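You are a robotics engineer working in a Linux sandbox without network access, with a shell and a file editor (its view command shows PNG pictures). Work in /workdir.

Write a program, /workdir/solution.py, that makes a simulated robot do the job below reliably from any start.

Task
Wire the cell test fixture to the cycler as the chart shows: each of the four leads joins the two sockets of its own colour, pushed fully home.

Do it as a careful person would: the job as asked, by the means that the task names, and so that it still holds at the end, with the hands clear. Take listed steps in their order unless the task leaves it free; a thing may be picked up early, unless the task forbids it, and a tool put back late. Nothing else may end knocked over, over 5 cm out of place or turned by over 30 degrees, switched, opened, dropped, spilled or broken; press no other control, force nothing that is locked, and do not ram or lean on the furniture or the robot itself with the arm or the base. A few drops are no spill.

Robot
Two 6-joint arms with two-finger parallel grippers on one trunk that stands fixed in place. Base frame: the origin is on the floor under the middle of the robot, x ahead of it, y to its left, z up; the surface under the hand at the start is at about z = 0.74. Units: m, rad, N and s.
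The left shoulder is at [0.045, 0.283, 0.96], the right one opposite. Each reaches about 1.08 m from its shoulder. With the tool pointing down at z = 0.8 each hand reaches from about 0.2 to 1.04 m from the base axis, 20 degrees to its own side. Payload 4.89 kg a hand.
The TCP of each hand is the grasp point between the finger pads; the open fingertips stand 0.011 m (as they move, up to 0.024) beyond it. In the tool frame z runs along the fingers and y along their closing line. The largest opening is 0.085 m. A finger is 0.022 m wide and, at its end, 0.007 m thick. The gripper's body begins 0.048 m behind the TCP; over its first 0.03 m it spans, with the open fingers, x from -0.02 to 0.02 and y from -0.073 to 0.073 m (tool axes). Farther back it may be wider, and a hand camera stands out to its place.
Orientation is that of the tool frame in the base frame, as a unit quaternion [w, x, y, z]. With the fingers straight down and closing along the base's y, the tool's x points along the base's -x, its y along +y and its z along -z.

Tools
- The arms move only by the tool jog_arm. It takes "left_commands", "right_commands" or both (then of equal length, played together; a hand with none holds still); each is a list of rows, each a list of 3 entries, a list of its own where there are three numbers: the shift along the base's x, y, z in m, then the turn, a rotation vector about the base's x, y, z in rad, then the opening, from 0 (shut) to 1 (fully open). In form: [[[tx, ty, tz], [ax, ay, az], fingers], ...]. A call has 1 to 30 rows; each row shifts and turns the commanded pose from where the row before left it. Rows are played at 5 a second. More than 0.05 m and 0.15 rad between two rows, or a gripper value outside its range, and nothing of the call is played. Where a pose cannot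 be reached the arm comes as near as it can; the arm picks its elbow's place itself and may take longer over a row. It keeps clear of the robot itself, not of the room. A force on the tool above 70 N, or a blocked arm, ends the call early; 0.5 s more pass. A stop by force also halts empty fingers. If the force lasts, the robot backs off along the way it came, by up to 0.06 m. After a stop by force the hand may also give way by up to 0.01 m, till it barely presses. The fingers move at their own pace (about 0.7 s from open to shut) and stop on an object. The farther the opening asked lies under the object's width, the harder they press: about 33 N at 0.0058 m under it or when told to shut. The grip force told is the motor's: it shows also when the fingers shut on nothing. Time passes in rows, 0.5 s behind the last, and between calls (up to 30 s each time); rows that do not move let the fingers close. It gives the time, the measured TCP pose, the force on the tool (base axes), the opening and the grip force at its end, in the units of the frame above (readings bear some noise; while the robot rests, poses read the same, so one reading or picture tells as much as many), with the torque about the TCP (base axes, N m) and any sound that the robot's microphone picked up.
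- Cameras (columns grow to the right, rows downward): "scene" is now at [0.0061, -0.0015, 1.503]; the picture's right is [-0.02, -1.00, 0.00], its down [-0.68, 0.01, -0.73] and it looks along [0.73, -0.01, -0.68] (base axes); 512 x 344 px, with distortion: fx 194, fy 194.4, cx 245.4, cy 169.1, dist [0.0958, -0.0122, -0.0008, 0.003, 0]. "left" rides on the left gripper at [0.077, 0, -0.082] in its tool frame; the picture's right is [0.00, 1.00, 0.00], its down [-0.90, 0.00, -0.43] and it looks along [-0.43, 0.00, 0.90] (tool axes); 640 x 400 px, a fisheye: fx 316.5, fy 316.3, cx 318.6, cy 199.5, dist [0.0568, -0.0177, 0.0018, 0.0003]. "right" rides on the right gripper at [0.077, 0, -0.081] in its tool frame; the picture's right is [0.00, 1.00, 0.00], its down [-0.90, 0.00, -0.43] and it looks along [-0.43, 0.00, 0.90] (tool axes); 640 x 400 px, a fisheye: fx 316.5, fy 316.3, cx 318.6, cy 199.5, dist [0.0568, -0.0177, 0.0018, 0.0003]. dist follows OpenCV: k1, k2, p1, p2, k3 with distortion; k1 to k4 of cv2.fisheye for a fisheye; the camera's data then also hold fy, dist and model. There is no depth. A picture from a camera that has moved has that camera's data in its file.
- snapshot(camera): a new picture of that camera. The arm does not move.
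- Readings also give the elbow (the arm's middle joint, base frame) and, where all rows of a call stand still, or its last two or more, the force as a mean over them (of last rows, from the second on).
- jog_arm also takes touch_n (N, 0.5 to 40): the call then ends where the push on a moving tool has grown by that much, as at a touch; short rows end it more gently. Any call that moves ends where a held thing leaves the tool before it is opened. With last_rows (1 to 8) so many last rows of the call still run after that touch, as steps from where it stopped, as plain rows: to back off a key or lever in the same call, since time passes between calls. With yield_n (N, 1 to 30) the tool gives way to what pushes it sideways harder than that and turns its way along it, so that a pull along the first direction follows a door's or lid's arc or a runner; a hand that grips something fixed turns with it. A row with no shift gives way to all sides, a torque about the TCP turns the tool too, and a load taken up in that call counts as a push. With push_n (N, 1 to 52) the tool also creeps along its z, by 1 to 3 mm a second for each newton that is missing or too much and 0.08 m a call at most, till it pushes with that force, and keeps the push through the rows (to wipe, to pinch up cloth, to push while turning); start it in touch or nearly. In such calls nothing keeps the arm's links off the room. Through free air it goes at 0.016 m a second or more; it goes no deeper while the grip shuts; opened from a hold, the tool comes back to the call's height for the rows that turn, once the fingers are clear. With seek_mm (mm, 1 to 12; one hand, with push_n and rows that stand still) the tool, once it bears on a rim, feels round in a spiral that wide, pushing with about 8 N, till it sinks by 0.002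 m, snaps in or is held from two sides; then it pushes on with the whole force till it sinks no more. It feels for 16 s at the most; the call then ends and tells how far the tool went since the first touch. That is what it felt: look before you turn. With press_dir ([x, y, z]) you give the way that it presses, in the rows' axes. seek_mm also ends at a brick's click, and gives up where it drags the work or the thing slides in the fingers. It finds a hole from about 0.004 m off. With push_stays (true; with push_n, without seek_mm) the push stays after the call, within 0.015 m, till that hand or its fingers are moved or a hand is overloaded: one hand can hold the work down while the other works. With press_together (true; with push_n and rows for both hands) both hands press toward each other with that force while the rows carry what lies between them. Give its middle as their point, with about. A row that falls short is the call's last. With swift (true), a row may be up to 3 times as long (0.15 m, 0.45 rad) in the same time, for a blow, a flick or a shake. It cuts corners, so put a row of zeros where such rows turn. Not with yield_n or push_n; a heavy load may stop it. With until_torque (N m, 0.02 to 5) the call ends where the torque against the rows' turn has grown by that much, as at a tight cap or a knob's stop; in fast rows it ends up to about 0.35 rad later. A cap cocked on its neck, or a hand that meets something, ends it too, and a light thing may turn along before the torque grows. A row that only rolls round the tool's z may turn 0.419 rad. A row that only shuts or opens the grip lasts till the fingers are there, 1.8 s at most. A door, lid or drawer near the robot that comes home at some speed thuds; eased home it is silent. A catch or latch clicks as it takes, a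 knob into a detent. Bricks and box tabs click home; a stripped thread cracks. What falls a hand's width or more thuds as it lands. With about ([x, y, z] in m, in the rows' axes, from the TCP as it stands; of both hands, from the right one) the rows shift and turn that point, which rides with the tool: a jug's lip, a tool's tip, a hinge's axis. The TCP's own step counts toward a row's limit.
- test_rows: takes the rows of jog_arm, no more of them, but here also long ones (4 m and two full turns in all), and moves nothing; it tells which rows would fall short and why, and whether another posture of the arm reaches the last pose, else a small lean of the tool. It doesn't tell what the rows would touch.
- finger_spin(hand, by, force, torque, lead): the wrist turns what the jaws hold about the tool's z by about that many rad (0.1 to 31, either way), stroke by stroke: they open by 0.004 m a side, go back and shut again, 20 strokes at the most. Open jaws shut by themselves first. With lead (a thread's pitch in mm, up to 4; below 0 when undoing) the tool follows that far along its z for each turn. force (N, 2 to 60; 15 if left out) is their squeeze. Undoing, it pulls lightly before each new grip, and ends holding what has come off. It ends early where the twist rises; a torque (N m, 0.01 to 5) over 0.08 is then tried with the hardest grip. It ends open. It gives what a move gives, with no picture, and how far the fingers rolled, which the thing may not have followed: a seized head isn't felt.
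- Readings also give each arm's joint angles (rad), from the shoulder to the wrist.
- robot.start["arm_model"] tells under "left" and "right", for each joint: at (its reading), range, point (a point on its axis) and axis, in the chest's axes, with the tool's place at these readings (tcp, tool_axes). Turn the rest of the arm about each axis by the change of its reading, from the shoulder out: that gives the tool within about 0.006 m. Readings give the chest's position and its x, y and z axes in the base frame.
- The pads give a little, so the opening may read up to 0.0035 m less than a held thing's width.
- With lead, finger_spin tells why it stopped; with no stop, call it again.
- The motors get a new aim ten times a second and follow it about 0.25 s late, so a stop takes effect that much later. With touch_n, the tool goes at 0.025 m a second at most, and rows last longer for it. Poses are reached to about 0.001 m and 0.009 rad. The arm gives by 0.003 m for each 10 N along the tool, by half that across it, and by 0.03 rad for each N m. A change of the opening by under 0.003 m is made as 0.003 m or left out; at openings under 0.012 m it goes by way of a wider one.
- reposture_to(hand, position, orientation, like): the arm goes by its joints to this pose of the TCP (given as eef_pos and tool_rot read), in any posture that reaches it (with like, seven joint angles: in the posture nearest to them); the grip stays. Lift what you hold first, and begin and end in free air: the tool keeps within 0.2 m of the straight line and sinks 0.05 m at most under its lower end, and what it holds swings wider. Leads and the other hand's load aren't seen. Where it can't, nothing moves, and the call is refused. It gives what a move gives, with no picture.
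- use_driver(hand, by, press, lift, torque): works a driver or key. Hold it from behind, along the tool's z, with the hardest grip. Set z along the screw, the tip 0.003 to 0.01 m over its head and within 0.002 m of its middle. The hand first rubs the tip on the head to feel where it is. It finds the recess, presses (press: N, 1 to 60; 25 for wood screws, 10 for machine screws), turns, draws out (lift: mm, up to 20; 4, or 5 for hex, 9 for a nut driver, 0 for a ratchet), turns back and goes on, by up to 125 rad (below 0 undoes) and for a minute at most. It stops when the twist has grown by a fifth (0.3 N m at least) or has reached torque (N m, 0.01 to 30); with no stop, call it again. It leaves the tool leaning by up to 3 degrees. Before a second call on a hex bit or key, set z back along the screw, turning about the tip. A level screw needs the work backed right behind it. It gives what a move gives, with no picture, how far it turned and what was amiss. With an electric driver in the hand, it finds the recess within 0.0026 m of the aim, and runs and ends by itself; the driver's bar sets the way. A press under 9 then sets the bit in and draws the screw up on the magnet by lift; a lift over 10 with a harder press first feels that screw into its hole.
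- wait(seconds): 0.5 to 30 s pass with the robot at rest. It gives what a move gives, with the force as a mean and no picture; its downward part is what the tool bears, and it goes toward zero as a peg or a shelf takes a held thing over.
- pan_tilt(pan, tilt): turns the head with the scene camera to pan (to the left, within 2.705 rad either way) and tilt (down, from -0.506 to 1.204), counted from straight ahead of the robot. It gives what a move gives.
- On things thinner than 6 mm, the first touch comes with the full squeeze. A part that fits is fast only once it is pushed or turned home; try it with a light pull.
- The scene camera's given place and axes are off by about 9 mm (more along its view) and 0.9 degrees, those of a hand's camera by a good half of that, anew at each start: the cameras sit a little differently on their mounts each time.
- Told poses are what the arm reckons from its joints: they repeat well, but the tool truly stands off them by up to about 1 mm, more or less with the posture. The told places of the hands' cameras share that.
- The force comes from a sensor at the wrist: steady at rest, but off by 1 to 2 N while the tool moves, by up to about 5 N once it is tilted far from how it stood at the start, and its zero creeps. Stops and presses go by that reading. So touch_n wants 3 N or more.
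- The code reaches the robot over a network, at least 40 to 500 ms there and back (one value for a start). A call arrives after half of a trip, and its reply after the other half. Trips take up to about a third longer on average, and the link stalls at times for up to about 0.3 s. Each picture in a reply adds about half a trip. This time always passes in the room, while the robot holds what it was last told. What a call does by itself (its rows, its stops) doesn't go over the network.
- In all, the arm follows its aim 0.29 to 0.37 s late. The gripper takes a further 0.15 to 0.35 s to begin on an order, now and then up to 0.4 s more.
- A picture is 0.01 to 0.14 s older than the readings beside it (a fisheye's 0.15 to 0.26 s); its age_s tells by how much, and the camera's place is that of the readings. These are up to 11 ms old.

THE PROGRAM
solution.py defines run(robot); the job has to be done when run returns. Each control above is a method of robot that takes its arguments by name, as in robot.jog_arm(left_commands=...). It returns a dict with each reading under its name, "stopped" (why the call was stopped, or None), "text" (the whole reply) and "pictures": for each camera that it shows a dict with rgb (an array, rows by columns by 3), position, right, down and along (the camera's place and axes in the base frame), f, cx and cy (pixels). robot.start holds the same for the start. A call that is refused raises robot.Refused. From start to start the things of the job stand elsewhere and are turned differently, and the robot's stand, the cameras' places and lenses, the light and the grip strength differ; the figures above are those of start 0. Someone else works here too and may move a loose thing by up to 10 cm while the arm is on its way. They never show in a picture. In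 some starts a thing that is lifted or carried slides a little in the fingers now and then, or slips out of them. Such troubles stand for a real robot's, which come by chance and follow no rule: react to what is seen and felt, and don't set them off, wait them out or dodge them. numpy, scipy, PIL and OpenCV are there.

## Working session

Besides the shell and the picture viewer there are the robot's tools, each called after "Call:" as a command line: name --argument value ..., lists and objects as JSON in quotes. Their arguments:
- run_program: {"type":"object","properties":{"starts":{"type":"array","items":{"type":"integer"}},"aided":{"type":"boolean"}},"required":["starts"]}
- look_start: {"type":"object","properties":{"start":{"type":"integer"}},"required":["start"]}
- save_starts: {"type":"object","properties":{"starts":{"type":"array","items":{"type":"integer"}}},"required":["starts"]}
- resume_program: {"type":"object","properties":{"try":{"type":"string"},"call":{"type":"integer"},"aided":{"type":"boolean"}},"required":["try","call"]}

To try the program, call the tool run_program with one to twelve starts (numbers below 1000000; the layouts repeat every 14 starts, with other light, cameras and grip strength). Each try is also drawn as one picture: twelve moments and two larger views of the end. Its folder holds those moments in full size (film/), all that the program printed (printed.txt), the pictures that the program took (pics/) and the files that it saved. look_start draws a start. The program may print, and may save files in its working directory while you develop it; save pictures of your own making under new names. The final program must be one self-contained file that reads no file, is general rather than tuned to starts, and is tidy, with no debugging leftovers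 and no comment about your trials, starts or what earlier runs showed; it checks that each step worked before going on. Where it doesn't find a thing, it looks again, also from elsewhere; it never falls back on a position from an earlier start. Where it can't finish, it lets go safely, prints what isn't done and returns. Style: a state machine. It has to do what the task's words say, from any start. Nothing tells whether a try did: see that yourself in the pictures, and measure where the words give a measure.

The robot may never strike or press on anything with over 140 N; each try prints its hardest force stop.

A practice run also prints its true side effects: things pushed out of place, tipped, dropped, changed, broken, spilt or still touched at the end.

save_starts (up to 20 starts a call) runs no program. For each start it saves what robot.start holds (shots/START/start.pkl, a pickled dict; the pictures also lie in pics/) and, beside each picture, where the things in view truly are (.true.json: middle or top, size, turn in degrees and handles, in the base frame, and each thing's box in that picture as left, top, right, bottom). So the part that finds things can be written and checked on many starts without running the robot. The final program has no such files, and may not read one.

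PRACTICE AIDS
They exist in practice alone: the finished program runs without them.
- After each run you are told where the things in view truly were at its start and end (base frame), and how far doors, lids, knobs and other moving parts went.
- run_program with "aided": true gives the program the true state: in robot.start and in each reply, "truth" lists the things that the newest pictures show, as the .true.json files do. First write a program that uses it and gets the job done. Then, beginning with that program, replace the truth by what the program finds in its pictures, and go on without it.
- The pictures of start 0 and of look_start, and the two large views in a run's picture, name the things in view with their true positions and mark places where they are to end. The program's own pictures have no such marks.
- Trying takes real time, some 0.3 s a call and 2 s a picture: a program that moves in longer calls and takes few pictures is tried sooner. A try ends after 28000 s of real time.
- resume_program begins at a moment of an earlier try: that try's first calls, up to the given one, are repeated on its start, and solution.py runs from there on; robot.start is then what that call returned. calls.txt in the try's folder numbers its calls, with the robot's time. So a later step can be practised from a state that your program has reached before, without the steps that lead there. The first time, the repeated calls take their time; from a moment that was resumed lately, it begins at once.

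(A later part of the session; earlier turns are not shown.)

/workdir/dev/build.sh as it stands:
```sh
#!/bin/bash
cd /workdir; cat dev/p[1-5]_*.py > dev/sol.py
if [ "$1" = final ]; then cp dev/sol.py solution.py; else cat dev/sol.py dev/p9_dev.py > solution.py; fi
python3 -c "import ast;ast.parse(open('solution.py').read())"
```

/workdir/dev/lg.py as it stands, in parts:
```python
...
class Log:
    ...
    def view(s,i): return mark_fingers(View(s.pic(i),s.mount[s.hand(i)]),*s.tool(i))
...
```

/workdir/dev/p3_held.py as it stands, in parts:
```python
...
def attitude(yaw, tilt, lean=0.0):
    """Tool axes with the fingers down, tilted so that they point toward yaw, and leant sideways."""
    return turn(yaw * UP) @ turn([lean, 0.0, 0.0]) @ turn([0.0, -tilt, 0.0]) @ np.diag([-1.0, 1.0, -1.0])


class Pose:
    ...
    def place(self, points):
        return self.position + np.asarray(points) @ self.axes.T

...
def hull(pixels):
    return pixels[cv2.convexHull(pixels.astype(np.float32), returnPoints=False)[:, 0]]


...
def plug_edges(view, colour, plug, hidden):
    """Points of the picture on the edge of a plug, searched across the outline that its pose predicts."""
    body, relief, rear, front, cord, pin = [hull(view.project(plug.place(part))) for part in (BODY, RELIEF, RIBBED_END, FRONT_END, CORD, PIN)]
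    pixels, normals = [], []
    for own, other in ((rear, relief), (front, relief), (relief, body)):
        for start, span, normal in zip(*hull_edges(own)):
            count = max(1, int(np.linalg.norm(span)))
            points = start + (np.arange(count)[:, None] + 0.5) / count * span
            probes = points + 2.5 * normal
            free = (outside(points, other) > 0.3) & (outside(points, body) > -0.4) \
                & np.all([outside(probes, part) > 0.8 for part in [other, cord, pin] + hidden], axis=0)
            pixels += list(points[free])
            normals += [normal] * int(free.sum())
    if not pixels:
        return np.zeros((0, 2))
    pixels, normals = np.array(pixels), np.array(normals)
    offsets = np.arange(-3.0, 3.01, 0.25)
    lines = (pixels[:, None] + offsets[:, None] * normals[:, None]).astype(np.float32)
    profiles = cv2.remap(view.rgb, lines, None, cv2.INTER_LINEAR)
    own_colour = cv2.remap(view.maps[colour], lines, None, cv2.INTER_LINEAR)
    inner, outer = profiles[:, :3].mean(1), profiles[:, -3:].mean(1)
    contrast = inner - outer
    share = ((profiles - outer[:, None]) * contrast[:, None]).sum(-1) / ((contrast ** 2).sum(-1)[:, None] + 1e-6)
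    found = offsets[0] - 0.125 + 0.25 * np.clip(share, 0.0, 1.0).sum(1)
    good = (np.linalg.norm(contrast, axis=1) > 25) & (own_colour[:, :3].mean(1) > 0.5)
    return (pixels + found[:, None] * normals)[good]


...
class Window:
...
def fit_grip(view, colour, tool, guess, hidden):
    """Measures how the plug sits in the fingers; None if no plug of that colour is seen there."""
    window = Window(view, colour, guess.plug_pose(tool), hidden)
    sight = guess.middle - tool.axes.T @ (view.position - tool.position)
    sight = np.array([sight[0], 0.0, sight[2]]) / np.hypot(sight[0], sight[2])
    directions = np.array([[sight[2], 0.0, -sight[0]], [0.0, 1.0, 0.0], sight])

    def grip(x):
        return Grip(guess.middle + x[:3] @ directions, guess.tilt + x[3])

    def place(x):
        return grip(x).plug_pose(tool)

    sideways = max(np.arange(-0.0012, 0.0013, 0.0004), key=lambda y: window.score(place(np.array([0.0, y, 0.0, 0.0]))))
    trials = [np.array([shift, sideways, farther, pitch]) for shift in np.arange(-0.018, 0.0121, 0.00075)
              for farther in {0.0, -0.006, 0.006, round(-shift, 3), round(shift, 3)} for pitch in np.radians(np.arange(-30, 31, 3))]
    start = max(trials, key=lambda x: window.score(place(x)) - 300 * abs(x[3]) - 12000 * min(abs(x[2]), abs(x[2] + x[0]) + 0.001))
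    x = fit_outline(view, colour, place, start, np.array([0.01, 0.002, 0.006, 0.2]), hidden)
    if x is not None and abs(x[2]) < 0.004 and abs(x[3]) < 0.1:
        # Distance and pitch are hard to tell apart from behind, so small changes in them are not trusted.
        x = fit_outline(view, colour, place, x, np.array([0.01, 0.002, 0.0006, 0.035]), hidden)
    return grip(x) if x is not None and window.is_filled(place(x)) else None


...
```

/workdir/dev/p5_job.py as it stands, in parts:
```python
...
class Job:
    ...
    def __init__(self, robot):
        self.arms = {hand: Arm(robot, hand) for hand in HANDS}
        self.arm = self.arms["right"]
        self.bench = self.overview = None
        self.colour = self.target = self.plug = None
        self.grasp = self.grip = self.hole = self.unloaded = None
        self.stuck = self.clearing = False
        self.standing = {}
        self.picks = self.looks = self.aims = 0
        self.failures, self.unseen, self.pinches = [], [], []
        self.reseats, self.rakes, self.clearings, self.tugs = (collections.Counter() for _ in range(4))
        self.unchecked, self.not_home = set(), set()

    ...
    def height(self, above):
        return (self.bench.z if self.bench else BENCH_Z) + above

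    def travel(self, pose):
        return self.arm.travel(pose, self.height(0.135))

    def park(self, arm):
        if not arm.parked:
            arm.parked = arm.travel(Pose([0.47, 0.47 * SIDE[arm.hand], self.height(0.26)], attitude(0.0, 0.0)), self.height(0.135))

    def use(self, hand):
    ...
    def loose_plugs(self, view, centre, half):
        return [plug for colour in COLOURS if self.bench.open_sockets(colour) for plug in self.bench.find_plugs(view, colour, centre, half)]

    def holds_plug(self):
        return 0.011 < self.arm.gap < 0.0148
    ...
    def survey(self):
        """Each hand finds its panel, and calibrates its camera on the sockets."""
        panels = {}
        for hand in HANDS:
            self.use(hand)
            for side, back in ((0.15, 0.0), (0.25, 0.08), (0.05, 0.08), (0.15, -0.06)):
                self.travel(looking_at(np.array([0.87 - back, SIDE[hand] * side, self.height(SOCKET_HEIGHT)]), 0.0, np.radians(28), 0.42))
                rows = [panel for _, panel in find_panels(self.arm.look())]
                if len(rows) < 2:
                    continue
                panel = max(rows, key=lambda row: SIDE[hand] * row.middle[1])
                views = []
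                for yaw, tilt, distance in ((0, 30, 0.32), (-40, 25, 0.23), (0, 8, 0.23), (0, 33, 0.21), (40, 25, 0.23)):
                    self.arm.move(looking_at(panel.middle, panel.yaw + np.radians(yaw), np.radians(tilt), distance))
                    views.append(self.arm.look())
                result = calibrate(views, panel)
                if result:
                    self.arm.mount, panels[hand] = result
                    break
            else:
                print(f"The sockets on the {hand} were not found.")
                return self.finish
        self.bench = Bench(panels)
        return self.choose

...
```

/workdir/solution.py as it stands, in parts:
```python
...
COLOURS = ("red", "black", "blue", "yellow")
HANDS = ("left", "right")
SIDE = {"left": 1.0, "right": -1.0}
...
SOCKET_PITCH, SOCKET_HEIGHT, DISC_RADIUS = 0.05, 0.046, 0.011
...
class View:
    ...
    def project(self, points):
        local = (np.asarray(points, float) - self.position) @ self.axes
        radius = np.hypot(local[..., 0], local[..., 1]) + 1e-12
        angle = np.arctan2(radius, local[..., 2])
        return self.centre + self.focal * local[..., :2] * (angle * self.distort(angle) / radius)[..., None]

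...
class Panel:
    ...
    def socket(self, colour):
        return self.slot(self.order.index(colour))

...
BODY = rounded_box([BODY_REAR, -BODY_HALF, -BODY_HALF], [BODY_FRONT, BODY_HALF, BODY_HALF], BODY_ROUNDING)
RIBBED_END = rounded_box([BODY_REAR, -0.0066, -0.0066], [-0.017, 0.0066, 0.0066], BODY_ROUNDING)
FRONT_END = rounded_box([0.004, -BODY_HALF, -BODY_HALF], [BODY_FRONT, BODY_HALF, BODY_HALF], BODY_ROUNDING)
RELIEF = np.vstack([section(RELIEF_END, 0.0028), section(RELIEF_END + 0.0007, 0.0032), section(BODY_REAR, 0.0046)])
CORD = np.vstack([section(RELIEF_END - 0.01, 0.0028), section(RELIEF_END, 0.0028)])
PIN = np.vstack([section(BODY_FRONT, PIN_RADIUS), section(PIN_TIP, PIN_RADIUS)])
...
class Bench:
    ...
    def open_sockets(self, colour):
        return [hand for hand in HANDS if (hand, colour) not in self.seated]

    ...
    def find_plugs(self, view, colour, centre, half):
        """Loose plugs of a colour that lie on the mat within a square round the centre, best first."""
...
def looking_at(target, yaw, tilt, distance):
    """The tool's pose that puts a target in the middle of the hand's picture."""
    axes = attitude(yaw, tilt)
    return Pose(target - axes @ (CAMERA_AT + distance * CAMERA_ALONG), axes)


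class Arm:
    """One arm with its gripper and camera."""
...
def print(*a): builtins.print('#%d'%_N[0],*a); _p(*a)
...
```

```bash
cd /workdir; cat -n dev/p5_job.py | sed -n 260,500p; cat dev/p9_dev.py
```

```text
   260	        arm, side = self.arm, SIDE[self.arm.hand]
   261	        arm.opening = WIDE
   262	        self.travel(looking_at(self.pinches[-1] + [0.02, -0.05 * side, 0.0], 0.0, 0.0, 0.26))
   263	        pinch = outermost_pinch(self.bench, arm.look(), self.colour)
   264	        taken = pinch is not None and self.pinch(pinch)
   265	        holder.set_fingers(AJAR)
   266	        self.park(holder)
   267	        if taken:
   268	            over = pinch.shifted([self.bench.depth(pinch.position) - 0.14, 0.0, 0.3])
   269	            laid = over.shifted([0.0, 0.2 * side, -0.27])
   270	            arm.move(pinch.shifted(0.05 * UP), over, step=0.015, touch_n=6)
   271	            arm.move(laid, step=0.015, touch_n=6)
   272	        arm.set_fingers(AJAR)
   273	        return self.choose
   274	
   275	    def approach(self):
   276	        """Hovers over the plug and corrects the grasp from close by, until plug and hand agree."""
   277	        self.arm.opening = AJAR
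   278	        for attempt in range(4):
   279	            hover = self.grasp.pose.shifted(HOVER * UP)
   280	            if not (self.travel(hover) if attempt == 0 else self.arm.move(hover)):
   281	                self.fail("its place was not reached")
   282	                return self.choose
   283	            view, old = self.arm.look(), self.grasp.plug
   284	            plugs = self.loose_plugs(view, old.middle, 0.07)
   285	            same = [plug for plug in plugs if plug.colour == old.colour and np.linalg.norm(plug.middle - old.middle) < 0.02]
   286	            if not same:
   287	                self.fail("it is not where it was seen")
   288	                return self.choose
   289	            grasp = self.plan(self.arm, view, same[0], plugs)
   290	            if grasp is None:
   291	                self.fail("there is no room for the fingers")
   292	                return self.choose
   293	            swing = np.linalg.norm(self.grasp.pose.turn_to(grasp.pose))
   294	            self.grasp = grasp
   295	            if swing < 0.4:
   296	                break
   297	        return self.take
   298	
   299	    def take(self):
   300	        """Lowers the fingers to the bench beside the plug and shuts them, above any cord that lies there."""
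   301	        arm, grasp = self.arm, self.grasp
   302	        self.unchecked = set(self.bench.seated)
   303	        touched = self.land(grasp.landing)
   304	        if touched is None:
   305	            self.fail("the fingers met something above the bench")
   306	            return self.choose
   307	        raised = max(touched + 0.0012, 0.0035 if grasp.cluttered else -np.inf)
   308	        if grasp.landing is grasp.pose:
   309	            arm.jog(arm.rows((raised - touched) * UP))
   310	        else:
   311	            arm.move(grasp.landing.shifted(raised * UP), grasp.pose.shifted(raised * UP), step=0.005, touch_n=6)
   312	        arm.set_fingers(SHUT)
   313	        if self.holds_plug_askew() and raised < 0.003:
   314	            arm.set_fingers(AJAR)
   315	            arm.jog(arm.rows((0.004 - raised) * UP))
   316	            arm.set_fingers(SHUT)
   317	        if not (self.holds_plug() or self.holds_plug_askew()):
   318	            self.fail(f"the fingers shut to {1000 * arm.gap:.1f} mm")
   319	            arm.set_fingers(AJAR)
   320	            return self.choose
   321	        self.grip, self.aims, self.stuck = grasp.grip, 0, False
   322	        self.grip.middle += arm.pose.axes.T @ ((grasp.pose.position[2] - arm.pose.position[2]) * UP)
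   323	        if grasp.retreat:
   324	            arm.move(arm.pose.shifted(0.002 * UP - grasp.retreat * heading(grasp.plug.yaw)), touch_n=9)
   325	        direct = grasp.direct and self.target == arm.hand and not self.clearing
   326	        return self.carry if direct and self.holds_plug() else self.relay
   327	
   328	    def relay(self):
   329	        """Lays the plug where the hand that serves its socket can grasp it well."""
   330	        if self.arm.gap > 0.002:
   331	            pose = plan_resting_place(self.bench, self.overview, self.grasp, self.arm, self.arms[self.target], self.clearing)
   332	            if pose is None:
   333	                self.fail("there is no free place for it")
   334	            elif not self.carry_to(pose.shifted(0.016 * UP)):
   335	                self.fail("the carry ended early")
   336	        return self.set_down
   337	
   338	    def set_down(self):
   339	        """Lowers whatever the fingers hold to the bench, and lets go."""
   340	        arm = self.arm
   341	        if arm.gap > 0.002:
   342	            here = arm.pose
   343	            if here.position[2] > self.height(0.05):
   344	                here = here.shifted(-max(0.0, 0.085 - self.bench.depth(here.position)) * self.panel.inward)
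   345	                arm.move(here, touch_n=9)
   346	            arm.move(here.at_height(self.height(0.02)), step=0.004, touch_n=4)
   347	        arm.set_fingers(AJAR)
   348	        return self.choose
   349	
   350	    def carry(self):
   351	        """Brings the plug before its socket."""
   352	        self.hole = self.panel.socket(self.colour)
   353	        if self.carry_to(self.at_socket(self.grip, PIN_LENGTH + STANDOFF)) and self.holds_plug():
   354	            return self.aim
   355	        self.fail("the carry ended early")
   356	        return self.set_down
   357	
   358	    def aim(self):
   359	        """Measures the plug in the fingers and the hole in one picture, and lines them up."""
   360	        arm, panel = self.arm, self.panel
   361	        self.aims += 1
   362	        view = arm.look()
   363	        hidden = lookalikes(view, self.colour, panel)
   364	        grip = fit_grip(view, self.colour, arm.pose, self.grip, hidden) if self.holds_plug() else None
   365	        if grip is None or self.aims > MAX_AIMS:
   366	            self.fail("it is not seen in the fingers" if grip is None else "it does not go in")
   367	            return self.relay
   368	        hole = find_hole(view, panel, self.colour)
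   369	        self.grip, self.hole = grip, panel.socket(self.colour) if hole is None else hole
   370	        home = self.at_socket(grip, 0.0)
   371	        if self.bench.housing_gap(home.place(HAND_POINTS)).min() < 0.001 or not arm.reaches(home) or not grip.is_firm():
   372	            self.fail("it has slid too far in the fingers")
   373	            return self.relay
   374	        if cord_at_pin(view, self.colour, grip.plug_pose(arm.pose)) and self.rakes[self.colour] < MAX_RAKES:
   375	            print(f"{self.colour} plug: another cord is in its way")
   376	            return self.rake
   377	        pose = self.at_socket(grip, PIN_LENGTH + STANDOFF)
   378	        swing = np.linalg.norm(arm.pose.turn_to(pose))
   379	        if self.aims < MAX_AIMS and (swing > 0.08 or np.linalg.norm(pose.position - arm.pose.position) > 0.005):
   380	            arm.move(pose, touch_n=9)
   381	            return self.aim
   382	        return self.enter
   383	
   384	    def rake(self):
   385	        """Sweeps cords from before the socket with the plug, which is then laid down to shed any that it carries."""
   386	        self.rakes[self.colour] += 1
   387	        near, far = self.at_socket(self.grip, PIN_LENGTH + 0.003), self.at_socket(self.grip, PIN_LENGTH + 0.07)
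   388	        way = [pose.shifted(rise * UP) for pose, rise in ((far, 0.035), (near, 0.035), (near, -0.02), (far, -0.02))]
   389	        self.arm.move(*way, step=0.015, touch_n=9)
   390	        return self.relay
   391	
   392	    def enter(self):
   393	        """Feeds the pin into the hole with a light push, feeling round for it if it meets the rim."""
   394	        arm, inward = self.arm, self.panel.inward
   395	        near = self.at_socket(self.grip, PIN_LENGTH + 0.005)
   396	        arm.move(near, step=0.008, touch_n=9)
   397	        if np.linalg.norm(arm.pose.position - near.position) > 0.0005:
   398	            arm.move(near, touch_n=9)
   399	        self.unloaded = arm.force, arm.torque
   400	        arm.jog(arm.rows(0.013 * inward, step=0.0015), touch_n=10)
   401	        if self.depth_in() < 0.005 and self.holds_plug():
   402	            arm.jog(arm.rows() * 3, push_n=12, seek_mm=3 + self.aims, press_dir=inward.tolist())
   403	        if self.depth_in() > 0.003 and self.holds_plug():
   404	            return self.push
   405	        print(f"{self.colour} plug: the pin missed the hole")
   406	        return self.withdraw
   407	
   408	    def push(self):
   409	        """Pushes the plug home, shifting and turning it the way the socket asks wherever it binds."""
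   410	        arm, inward = self.arm, self.panel.inward
   411	        shift, rotation = np.zeros(3), arm.pose.turn_to(self.at_socket(self.grip, 0.0))
   412	        for force in PUSH_FORCES:
   413	            before = self.depth_in()
   414	            pivot = self.hole + 0.5 * before * inward
   415	            rows = arm.rows(shift / 2, rotation / 2) * 2 + arm.rows() * 3
   416	            arm.jog(rows, push_n=force, press_dir=inward.tolist(), about=(pivot - arm.pose.position).tolist())
   417	            (side, moment), depth = self.binding(pivot), self.depth_in()
   418	            shift = ARM_GIVE * np.clip(side, -10.0, 10.0) * (np.abs(side) > FREE_FORCE)
   419	            rotation = np.radians(2) * np.clip(moment / 0.4, -1.0, 1.0) * (np.abs(moment) > FREE_MOMENT)
   420	            settled = force > PUSH_FORCES[0] and depth - before < STILL and not rotation.any()
   421	            if arm.gap < 0.011 or depth > PIN_LENGTH + 0.005 or (settled and depth > PIN_LENGTH - 0.0035):
   422	                break
   423	        if arm.gap > 0.011 and depth < PIN_LENGTH - 0.007:
   424	            print(f"{self.colour} plug: it does not go deeper")
   425	            return self.withdraw
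   426	        arm.set_fingers(AJAR)
   427	        arm.move(arm.pose.shifted(0.02 * UP), self.above_socket(), step=0.02)
   428	        return self.check
   429	
   430	    def withdraw(self):
   431	        """Draws the plug straight back, to aim anew; one that stuck short of home may have pinched a cord."""
   432	        self.forget_seat()
   433	        self.unchecked = set(self.bench.seated)
   434	        self.arm.move(self.arm.pose.shifted(-(STANDOFF + self.depth_in()) * self.panel.inward), step=0.005)
   435	        return self.rake if self.stuck else self.aim
   436	
   437	    def check(self):
   438	        """Looks at a released plug: it is home once it lies flush and a push from a fresh grip has not moved it."""
   439	        arm, socket = self.arm, (self.target, self.colour)
   440	        view = arm.look()
   441	        out = standing_out(view, self.panel, self.colour, lookalikes(view, self.colour, self.panel))
   442	        self.unchecked.discard(socket)
   443	        self.not_home.discard(socket)
   444	        if out is None:
   445	            print(f"{self.colour} plug: it is not in its socket on the {self.target}")
   446	            self.forget_seat()
   447	            return self.choose
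   448	        self.bench.seated.add(socket)
   449	        moved = abs(out - self.standing.get(socket, np.inf)) > STILL
   450	        self.standing[socket], self.stuck = out, out > PROUD and not moved
   451	        if (moved or out > PROUD) and self.reseats[socket] < MAX_RESEATS:
   452	            return self.reseat
   453	        if out > PROUD:
   454	            self.not_home.add(socket)
   455	        return self.choose
   456	
   457	    def reseat(self):
   458	        """Takes a fresh grip on a plug in its socket, to push it again or, if it is stuck, to put it in afresh."""
   459	        arm, socket = self.arm, (self.target, self.colour)
   460	        self.reseats[socket] += 1
   461	        beneath = self.hole - 0.1 * self.panel.inward - (SOCKET_HEIGHT - BODY_HALF) * UP
   462	        self.grasp, self.grip, self.aims = Grasp(Plug(self.colour, beneath, self.panel.yaw, 1.0), self.bench.z), USUAL_GRIP, 0
   463	        pose = self.at_socket(self.grip, max(self.standing[socket], 0.0))
   464	        if arm.move(pose.shifted(0.02 * UP), pose, step=0.005, touch_n=6):
   465	            self.unloaded = arm.force, arm.torque
   466	            arm.set_fingers(SHUT)
   467	            if arm.gap > 0.011 and self.stuck:
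   468	                print(f"{self.colour} plug: it sticks {1000 * self.standing[socket]:.1f} mm short of home")
   469	                return self.withdraw
   470	            if arm.gap > 0.011:
   471	                return self.push
   472	            arm.set_fingers(AJAR)
   473	        arm.move(self.above_socket())
   474	        return self.check
   475	
   476	    def inspect(self):
   477	        """Visits each plug that may have been disturbed since it was last checked."""
   478	        waiting = self.unchecked & self.bench.seated
   479	        if not waiting:
   480	            return self.finish
   481	        self.target, self.colour = min(waiting, key=lambda socket: (socket[0] != self.arm.hand, self.bench.panels[socket[0]].socket(socket[1])[1]))
   482	        self.use(self.target)
   483	        self.arm.opening, self.hole = AJAR, self.panel.socket(self.colour)
   484	        self.travel(self.above_socket())
   485	        return self.check
   486	
   487	    def finish(self):
   488	        """Lets go, clears the bench of both hands and reports."""
   489	        for arm in (self.arm, *self.arms.values()):
   490	            if arm.opening == SHUT:
   491	                arm.set_fingers(AJAR)
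   492	            self.park(arm)
   493	        home = self.bench.seated - self.not_home if self.bench else set()
   494	        missing = [f"{colour} on the {hand}" for colour in COLOURS for hand in HANDS if (hand, colour) not in home]
   495	        print("Not done: " + ", ".join(missing) + "." if missing else "All four leads are plugged in and pushed home.")
   496	
   497	
   498	def run(robot):
   499	    Job(robot).run()


# ---- dev layer
import pickle, time, traceback, builtins
_T=open('trace.txt','w')
def _p(*a): builtins.print(*a,file=_T,flush=True)
_N=[0]
def print(*a): builtins.print('#%d'%_N[0],*a); _p(*a)
class _Rec:
    def __init__(s,r): s._r=r; s.start=r.start; s.Refused=r.Refused; s.log=[('start',{},dict(r.start))]
    def __getattr__(s,n):
        f=getattr(s._r,n)
        def g(**k):
            r=f(**k); q=dict(r)
            q['pictures']={c:{**p,'rgb':cv2.imencode('.png',p['rgb'])[1].tobytes()} for c,p in r['pictures'].items()}
            s.log.append((n,k,q)); _N[0]=len(s.log)-1
            if n=='jog_arm':
                h='left' if 'left_commands' in k else 'right'
                o={a:(round(b,1) if not isinstance(b,list) else '') for a,b in k.items() if 'commands' not in a}
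                extra=[l[:150] for l in r['text'].split('\n') if l.split(':')[0] not in r and not l.startswith('stopped')]
                if o or r['stopped'] or extra: _p('    #%d %.0fs'%(len(s.log)-1,r['clock']),h[0],' '.join('%s=%s'%(a[:5],b) for a,b in o.items() if b!=''),r[h+'_eef_pos'],r[h+'_force'],*([r[h+'_torque'],'tilt %.1f'%np.degrees(np.arcsin(Rotation.from_quat(np.roll(r[h+'_tool_rot'],-1)).as_matrix()[0,2]))] if 'push_n' in k else []),r[h+'_finger_gap'],(r['stopped'] or '').replace('the force on the tool changed by as much as was asked','touch').split(';')[0][11:90],*extra)
            return r
        return g
def run(robot):
    rec=_Rec(robot); job=Job(rec); state=job.survey; np.set_printoptions(suppress=True,precision=1); count=collections.Counter()
    try:
        while state:
            n=state.__name__; state=state(); info=''; count[n]+=1
            if n=='survey' and job.bench: info=[(p.middle*1000,round(np.degrees(p.yaw),2)) for p in job.bench.panels.values()]
            if n in('choose','approach') and job.grasp and state and state.__name__ in('approach','take'):
                g=job.grasp; info=('%s %s->%s '+'CLEAR '*int(job.clearing)+'at %s yaw %.0f sc %.2f | along %.0f twist %.0f tilt %.0f lean %.0f cost %.1f clut %d land %.0f retreat %.0f')%(g.plug.colour,job.arm.hand,job.target,g.plug.middle[:2]*1000,np.degrees(g.plug.yaw),g.plug.score,g.along*1000,*np.degrees([g.twist,g.tilt,g.lean]),g.cost,g.cluttered,1000*(g.landing.position-g.pose.position)@heading(g.plug.yaw),1000*g.retreat)
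            if n in('take','aim') and job.grip: info='grip %s tilt %.1f gap %.1f'%(job.grip.middle*1000,np.degrees(job.grip.tilt),job.arm.gap*1000)
            if n=='aim' and getattr(job,'hole',None) is not None: info+=' hole %s'%((job.hole-job.panel.socket(job.colour))*1000)
            if n in('enter','push'): info='depth %.1f'%(1000*job.depth_in()) if job.unloaded else ''
            if n=='check': info='%s %s out %s'%(job.colour,job.target,round(1000*job.standing.get((job.target,job.colour),np.nan),1))
            _p('  [%s #%d]'%(n,len(rec.log)-1),info)
    except Exception: print(traceback.format_exc())
    finally:
        pickle.dump(rec.log,open('log.pkl','wb'))
        builtins.print({k:count[k] for k in ('take','relay','aim','withdraw','reseat','tug')},'seeks',sum('seek_mm' in k for _,k,_ in rec.log))
```

```bash
cd /workdir; python3 - <<'EOF'
import re
def sub(f,a,b):
    s=open(f).read(); assert s.count(a)==1,(f,a,s.count(a)); open(f,'w').write(s.replace(a,b))
p3='dev/p3_held.py'; p5='dev/p5_job.py'
sub(p3,"""    body, relief, rear, front, cord, pin = [hull(view.project(plug.place(part))) for part in (BODY, RELIEF, RIBBED_END, FRONT_END, CORD, PIN)]
""","""    body, relief, rear, front, cord, pin = [hull(view.project(plug.place(part)))
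                                            for part in (BODY, RELIEF, RIBBED_END, FRONT_END, CORD, PIN)]
""")
sub(p3,"""    trials = [np.array([shift, sideways, farther, pitch]) for shift in np.arange(-0.018, 0.0121, 0.00075)
              for farther in {0.0, -0.006, 0.006, round(-shift, 3), round(shift, 3)} for pitch in np.radians(np.arange(-30, 31, 3))]
""","""    trials = [np.array([shift, sideways, farther, pitch]) for shift in np.arange(-0.018, 0.0121, 0.00075)
              for farther in {0.0, -0.006, 0.006, round(-shift, 3), round(shift, 3)}
              for pitch in np.radians(np.arange(-30, 31, 3))]
""")
sub(p5,"""            arm.parked = arm.travel(Pose([0.47, 0.47 * SIDE[arm.hand], self.height(0.26)], attitude(0.0, 0.0)), self.height(0.135))
""","""            aside = Pose([0.47, 0.47 * SIDE[arm.hand], self.height(0.26)], attitude(0.0, 0.0))
            arm.parked = arm.travel(aside, self.height(0.135))
""")
sub(p5,"""        return [plug for colour in COLOURS if self.bench.open_sockets(colour) for plug in self.bench.find_plugs(view, colour, centre, half)]
""","""        return [plug for colour in COLOURS if self.bench.open_sockets(colour)
                for plug in self.bench.find_plugs(view, colour, centre, half)]
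""")
sub(p5,"""                self.travel(looking_at(np.array([0.87 - back, SIDE[hand] * side, self.height(SOCKET_HEIGHT)]), 0.0, np.radians(28), 0.42))
""","""                ahead = np.array([0.87 - back, SIDE[hand] * side, self.height(SOCKET_HEIGHT)])
                self.travel(looking_at(ahead, 0.0, np.radians(28), 0.42))
""")
sub(p5,"""        self.target, self.colour = min(waiting, key=lambda socket: (socket[0] != self.arm.hand, self.bench.panels[socket[0]].socket(socket[1])[1]))
""","""        order = {(hand, colour): (hand != self.arm.hand, self.bench.panels[hand].socket(colour)[1]) for hand, colour in waiting}
        self.target, self.colour = min(order, key=order.get)
""")
sub(p5,"""        self.arms = {hand: Arm(robot, hand) for hand in HANDS}
""","""        self.robot = robot
        self.arms = {hand: Arm(robot, hand) for hand in HANDS}
""")
sub(p5,"""        while state:
            state = state()
""","""        while state:
            try:
                state = state()
            except self.robot.Refused as refusal:
                print(f"The robot refused a call: {refusal}")
                state = None if state == self.finish else self.finish
""")
EOF
dev/build.sh final; awk 'length>130 {print FILENAME": "FNR": "length}' solution.py; wc -l solution.py; python3 -m pyflakes solution.py 2>&1 | head; cp solution.py dev/sol_v026.py
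```

```text
1456 solution.py
python3.13: No module named pyflakes
```

Call:
run_program --starts '[1400,1401,1402,1403,1404,1405,1406]'

```text
start 1400: the program ran to its end; ended at 602 s after 288 calls; force stops 0; side effects: none; picture: runs/026_start1400/film.png
truly, at the start (base frame, m): blue test lead middle [0.63, 0.27, 0.742]; blue banana plug middle [0.605, 0.093, 0.746], turned 179.0 degrees; blue banana plug middle [0.649, 0.093, 0.746], turned 179.0 degrees; red test lead middle [0.769, 0.241, 0.743]; red banana plug middle [0.695, 0.091, 0.746], turned 143.0 degrees; red banana plug middle [0.73, 0.065, 0.746], turned 143.0 degrees; yellow test lead middle [0.676, -0.219, 0.742]; yellow banana plug middle [0.622, -0.047, 0.746], turned 10.0 degrees; yellow banana plug middle [0.666, -0.042, 0.746], turned 9.0 degrees; black test lead middle [0.707, -0.249, 0.745]; black banana plug middle [0.72, -0.069, 0.746], turned -9.0 degrees; black banana plug middle [0.76, -0.082, 0.746], turned -15.0 degrees
truly, at the end (base frame, m): blue test lead middle [0.671, -0.048, 0.756]; blue banana plug middle [0.832, 0.08, 0.786], turned -90.0 degrees; red test lead middle [0.671, 0.044, 0.757]; red banana plug middle [0.832, -0.08, 0.786], turned -90.0 degrees; red banana plug middle [0.832, 0.18, 0.786], turned -90.0 degrees; yellow test lead middle [0.685, 0.045, 0.759]; yellow banana plug middle [0.832, 0.23, 0.786], turned -90.0 degrees; yellow banana plug middle [0.832, -0.13, 0.786], turned -90.0 degrees; black test lead middle [0.686, -0.051, 0.76]; black banana plug middle [0.832, 0.13, 0.786], turned -90.0 degrees; black banana plug middle [0.832, -0.23, 0.786], turned -90.0 degrees
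All four leads are plugged in and pushed home.

start 1401: the program ran to its end; ended at 744 s after 329 calls; force stops 0; side effects: none; picture: runs/026_start1401/film.png
truly, at the start (base frame, m): blue test lead middle [0.733, 0.239, 0.742]; blue banana plug middle [0.623, 0.098, 0.746], turned 149.0 degrees; blue banana plug middle [0.66, 0.076, 0.746], turned 149.0 degrees; red test lead middle [0.693, 0.345, 0.744]; red banana plug middle [0.763, 0.181, 0.747], turned -149.0 degrees; red banana plug middle [0.802, 0.203, 0.747], turned -151.0 degrees; yellow test lead middle [0.589, -0.209, 0.741]; yellow banana plug middle [0.607, -0.031, 0.746], turned -13.0 degrees; yellow banana plug middle [0.65, -0.04, 0.746], turned -13.0 degrees; black test lead middle [0.779, -0.24, 0.743]; black banana plug middle [0.711, -0.089, 0.746], turned 37.0 degrees; black banana plug middle [0.746, -0.063, 0.746], turned 37.0 degrees
truly, at the end (base frame, m): blue test lead middle [0.675, 0.011, 0.756]; blue banana plug middle [0.832, -0.13, 0.786], turned -90.0 degrees; blue banana plug middle [0.832, 0.13, 0.786], turned -90.0 degrees; red test lead middle [0.684, 0.104, 0.759]; red banana plug middle [0.832, 0.23, 0.786], turned -90.0 degrees; red banana plug middle [0.832, -0.03, 0.786], turned -90.0 degrees; yellow test lead middle [0.689, 0.079, 0.758]; yellow banana plug middle [0.832, 0.28, 0.786], turned -90.0 degrees; yellow banana plug middle [0.832, -0.08, 0.786], turned -90.0 degrees; black test lead middle [0.687, 0.009, 0.761]; black banana plug middle [0.832, 0.18, 0.786], turned -90.0 degrees; black banana plug middle [0.832, -0.18, 0.786], turned -90.0 degrees
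red plug: it does not go deeper
red plug: it does not go deeper
All four leads are plugged in and pushed home.

start 1402: the program ran to its end; ended at 806 s after 310 calls; force stops 0; side effects: none; picture: runs/026_start1402/film.png
truly, at the start (base frame, m): blue test lead middle [0.656, 0.265, 0.742]; blue banana plug middle [0.675, 0.087, 0.746], turned -167.0 degrees; blue banana plug middle [0.718, 0.097, 0.746], turned -167.0 degrees; red test lead middle [0.76, 0.257, 0.743]; red banana plug middle [0.78, 0.079, 0.746], turned -166.0 degrees; red banana plug middle [0.823, 0.09, 0.746], turned -166.0 degrees; yellow test lead middle [0.651, -0.306, 0.742]; yellow banana plug middle [0.667, -0.128, 0.746], turned -12.0 degrees; yellow banana plug middle [0.71, -0.138, 0.746], turned -12.0 degrees; black test lead middle [0.755, -0.312, 0.743]; black banana plug middle [0.759, -0.133, 0.746], turned -8.0 degrees; black banana plug middle [0.802, -0.14, 0.746], turned -8.0 degrees
truly, at the end (base frame, m): blue test lead middle [0.728, 0.019, 0.756]; blue banana plug middle [0.882, -0.13, 0.786], turned -90.0 degrees; blue banana plug middle [0.882, 0.13, 0.786], turned -90.0 degrees; red test lead middle [0.72, 0.105, 0.758]; red banana plug middle [0.882, -0.03, 0.786], turned -90.0 degrees; red banana plug middle [0.882, 0.23, 0.786], turned -90.0 degrees; yellow test lead middle [0.736, 0.091, 0.759]; yellow banana plug middle [0.882, 0.28, 0.786], turned -90.0 degrees; yellow banana plug middle [0.882, -0.08, 0.786], turned -90.0 degrees; black test lead middle [0.758, -0.023, 0.764]; black banana plug middle [0.882, 0.18, 0.786], turned -90.0 degrees
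red plug: it does not lie free, so it is drawn out by its cord
red plug: another cord is in its way
All four leads are plugged in and pushed home.

start 1403: the program ran to its end; ended at 729 s after 341 calls; force stops 0; side effects: none; picture: runs/026_start1403/film.png
truly, at the start (base frame, m): blue test lead middle [0.602, 0.258, 0.702]; blue banana plug middle [0.675, 0.114, 0.746], turned -146.0 degrees; blue banana plug middle [0.714, 0.139, 0.746], turned -148.0 degrees; red test lead middle [0.677, 0.232, 0.744]; red banana plug middle [0.736, 0.063, 0.746], turned -148.0 degrees; red banana plug middle [0.776, 0.083, 0.746], turned -154.0 degrees; yellow test lead middle [0.699, -0.271, 0.742]; yellow banana plug middle [0.649, -0.098, 0.746], turned 6.0 degrees; yellow banana plug middle [0.693, -0.095, 0.746], turned 7.0 degrees; black test lead middle [0.682, -0.286, 0.744]; black banana plug middle [0.752, -0.123, 0.747], turned -31.0 degrees; black banana plug middle [0.792, -0.146, 0.746], turned -25.0 degrees
truly, at the end (base frame, m): blue test lead middle [0.736, 0.025, 0.762]; blue banana plug middle [0.882, 0.13, 0.786], turned -90.0 degrees; blue banana plug middle [0.882, -0.13, 0.786], turned -90.0 degrees; red test lead middle [0.721, 0.099, 0.756]; red banana plug middle [0.882, -0.03, 0.786], turned -90.0 degrees; red banana plug middle [0.882, 0.23, 0.786], turned -90.0 degrees; yellow test lead middle [0.746, 0.093, 0.763]; yellow banana plug middle [0.882, 0.28, 0.786], turned -90.0 degrees; yellow banana plug middle [0.882, -0.08, 0.786], turned -90.0 degrees; black test lead middle [0.741, -0.006, 0.763]; black banana plug middle [0.882, 0.18, 0.786], turned -90.0 degrees; black banana plug middle [0.882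, -0.18, 0.786], turned -90.0 degrees
black plug: the carry ended early
black plug: it does not lie free, so it is drawn out by its cord
blue plug: the carry ended early
blue plug: it does not lie free, so it is drawn out by its cord
All four leads are plugged in and pushed home.

start 1404: the program ran to its end; ended at 673 s after 319 calls; force stops 0; side effects: none; picture: runs/026_start1404/film.png
truly, at the start (base frame, m): blue test lead middle [0.7, 0.153, 0.742]; blue banana plug middle [0.626, -0.013, 0.746], turned 163.0 degrees; blue banana plug middle [0.672, -0.018, 0.746], turned 175.0 degrees; red test lead middle [0.762, 0.201, 0.744]; red banana plug middle [0.714, 0.031, 0.746], turned 165.0 degrees; red banana plug middle [0.756, 0.022, 0.746], turned 173.0 degrees; yellow test lead middle [0.61, -0.324, 0.742]; yellow banana plug middle [0.604, -0.145, 0.746], turned -5.0 degrees; yellow banana plug middle [0.648, -0.149, 0.746], turned -5.0 degrees; black test lead middle [0.801, -0.413, 0.743]; black banana plug middle [0.763, -0.256, 0.746], turned 31.0 degrees; black banana plug middle [0.801, -0.234, 0.746], turned 31.0 degrees
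truly, at the end (base frame, m): blue test lead middle [0.672, -0.089, 0.757]; blue banana plug middle [0.832, -0.23, 0.786], turned -90.0 degrees; blue banana plug middle [0.832, 0.03, 0.786], turned -90.0 degrees; red test lead middle [0.672, 0.008, 0.755]; red banana plug middle [0.832, -0.13, 0.786], turned -90.0 degrees; red banana plug middle [0.832, 0.13, 0.786], turned -90.0 degrees; yellow test lead middle [0.686, -0.01, 0.757]; yellow banana plug middle [0.832, 0.18, 0.786], turned -90.0 degrees; yellow banana plug middle [0.832, -0.18, 0.786], turned -90.0 degrees; black test lead middle [0.713, -0.103, 0.764]; black banana plug middle [0.832, -0.28, 0.786], turned -90.0 degrees; black banana plug middle [0.832, 0.08, 0.786], turned -90.0 degrees
red plug: the carry ended early
All four leads are plugged in and pushed home.

start 1405: the program ran to its end; ended at 588 s after 280 calls; force stops 0; side effects: none; picture: runs/026_start1405/film.png
truly, at the start (base frame, m): blue test lead middle [0.649, 0.204, 0.742]; blue banana plug middle [0.651, 0.026, 0.746], turned -172.0 degrees; blue banana plug middle [0.695, 0.032, 0.746], turned -172.0 degrees; red test lead middle [0.794, 0.173, 0.743]; red banana plug middle [0.808, -0.005, 0.746], turned -168.0 degrees; red banana plug middle [0.851, 0.004, 0.746], turned -168.0 degrees; yellow test lead middle [0.695, -0.262, 0.742]; yellow banana plug middle [0.667, -0.084, 0.746], turned -1.0 degrees; yellow banana plug middle [0.711, -0.086, 0.746], turned -3.0 degrees; black test lead middle [0.699, -0.264, 0.744]; black banana plug middle [0.768, -0.098, 0.746], turned -26.0 degrees; black banana plug middle [0.802, -0.122, 0.746], turned -23.0 degrees
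truly, at the end (base frame, m): blue test lead middle [0.725, -0.074, 0.758]; blue banana plug middle [0.882, -0.23, 0.786], turned -90.0 degrees; blue banana plug middle [0.882, 0.03, 0.786], turned -90.0 degrees; red test lead middle [0.734, 0.005, 0.758]; red banana plug middle [0.882, 0.13, 0.786], turned -90.0 degrees; red banana plug middle [0.882, -0.13, 0.786], turned -90.0 degrees; yellow test lead middle [0.74, -0.019, 0.759]; yellow banana plug middle [0.882, 0.18, 0.786], turned -90.0 degrees; yellow banana plug middle [0.882, -0.18, 0.786], turned -90.0 degrees; black test lead middle [0.736, -0.1, 0.759]; black banana plug middle [0.882, 0.08, 0.786], turned -90.0 degrees; black banana plug middle [0.882, -0.28, 0.786], turned -90.0 degrees
All four leads are plugged in and pushed home.

start 1406: the program ran to its end; ended at 633 s after 295 calls; force stops 0; side effects: none; picture: runs/026_start1406/film.png
truly, at the start (base frame, m): blue test lead middle [0.68, 0.385, 0.742]; blue banana plug middle [0.618, 0.217, 0.746], turned 167.0 degrees; blue banana plug middle [0.661, 0.207, 0.746], turned 167.0 degrees; red test lead middle [0.797, 0.361, 0.743]; red banana plug middle [0.747, 0.19, 0.746], turned 169.0 degrees; red banana plug middle [0.79, 0.182, 0.746], turned 169.0 degrees; yellow test lead middle [0.626, -0.051, 0.742]; yellow banana plug middle [0.669, 0.122, 0.746], turned -21.0 degrees; yellow banana plug middle [0.71, 0.106, 0.746], turned -21.0 degrees; black test lead middle [0.759, -0.19, 0.743]; black banana plug middle [0.697, -0.023, 0.746], turned 13.0 degrees; black banana plug middle [0.74, -0.013, 0.746], turned 13.0 degrees
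truly, at the end (base frame, m): blue test lead middle [0.694, 0.075, 0.759]; blue banana plug middle [0.832, -0.08, 0.786], turned -90.0 degrees; blue banana plug middle [0.832, 0.18, 0.786], turned -90.0 degrees; red test lead middle [0.692, 0.156, 0.758]; red banana plug middle [0.832, 0.28, 0.786], turned -90.0 degrees; red banana plug middle [0.832, 0.02, 0.786], turned -90.0 degrees; yellow test lead middle [0.692, 0.134, 0.758]; yellow banana plug middle [0.832, 0.33, 0.786], turned -90.0 degrees; yellow banana plug middle [0.832, -0.03, 0.786], turned -90.0 degrees; black test lead middle [0.686, 0.05, 0.759]; black banana plug middle [0.832, 0.23, 0.786], turned -90.0 degrees; black banana plug middle [0.832, -0.13, 0.786], turned -90.0 degrees
All four leads are plugged in and pushed home.
```

View /workdir/runs/026_start1400/film.png

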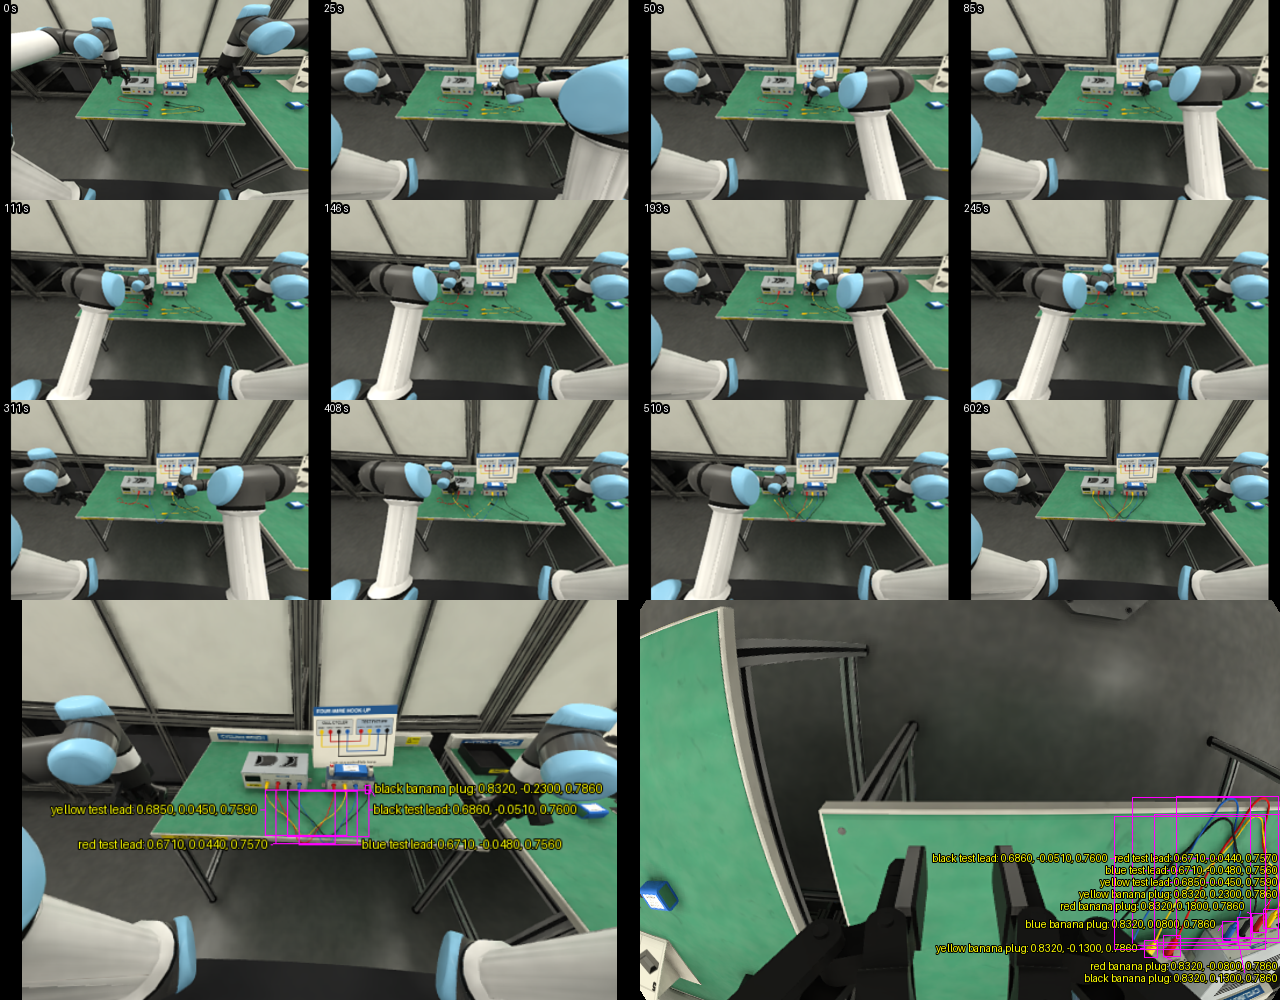

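View /workdir/runs/026_start1402/film.png

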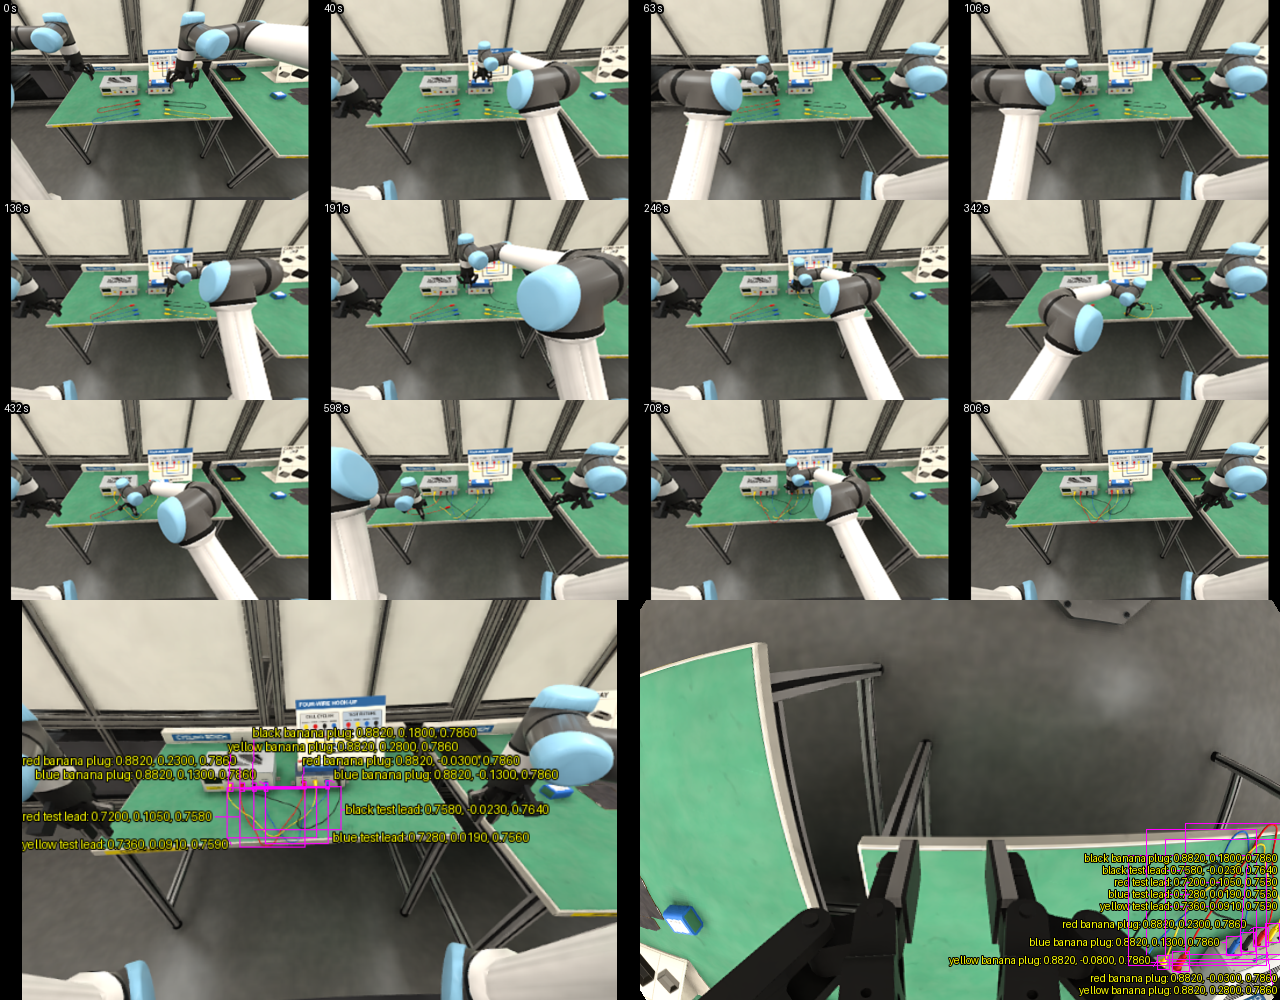

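```bash
cd /workdir; ls runs/026_start1400 runs/026_start1400/film; ls runs/026_start1400/pics | tail -8
```

```text
runs/026_start1400:
calls.txt
film
film.png
pics
printed.txt
solution.py

runs/026_start1400/film:
00_0s.png
01_25s.png
02_50s.png
03_85s.png
04_111s.png
05_146s.png
06_193s.png
07_245s.png
08_311s.png
09_408s.png
10_510s.png
11_602s.png
325_right.json
325_right.png
327_right.json
327_right.png
329_right.json
329_right.png
332_right.json
332_right.png
```

```bash
cd /workdir; cat > dev/lastpics.py <<'EOF'
import sys,glob,cv2,numpy as np
rows=[]
for run in sys.argv[1:]:
    fs=sorted(glob.glob(f'runs/{run}/pics/*.png'))[-8:]
    ims=[]
    for f in fs:
        im=cv2.imread(f)[150:400,170:470]; im=cv2.resize(im,None,fx=1.1,fy=1.1)
        cv2.putText(im,run[-4:]+' '+f.split('/')[-1][:-4],(4,14),0,0.5,(255,255,255),1); ims.append(im)
    rows+= [np.hstack(ims[:4]),np.hstack(ims[4:])]
cv2.imwrite('view/a.png',np.vstack(rows))
EOF
python3 dev/lastpics.py 026_start1400 026_start1402
```

```text
(no output)
```

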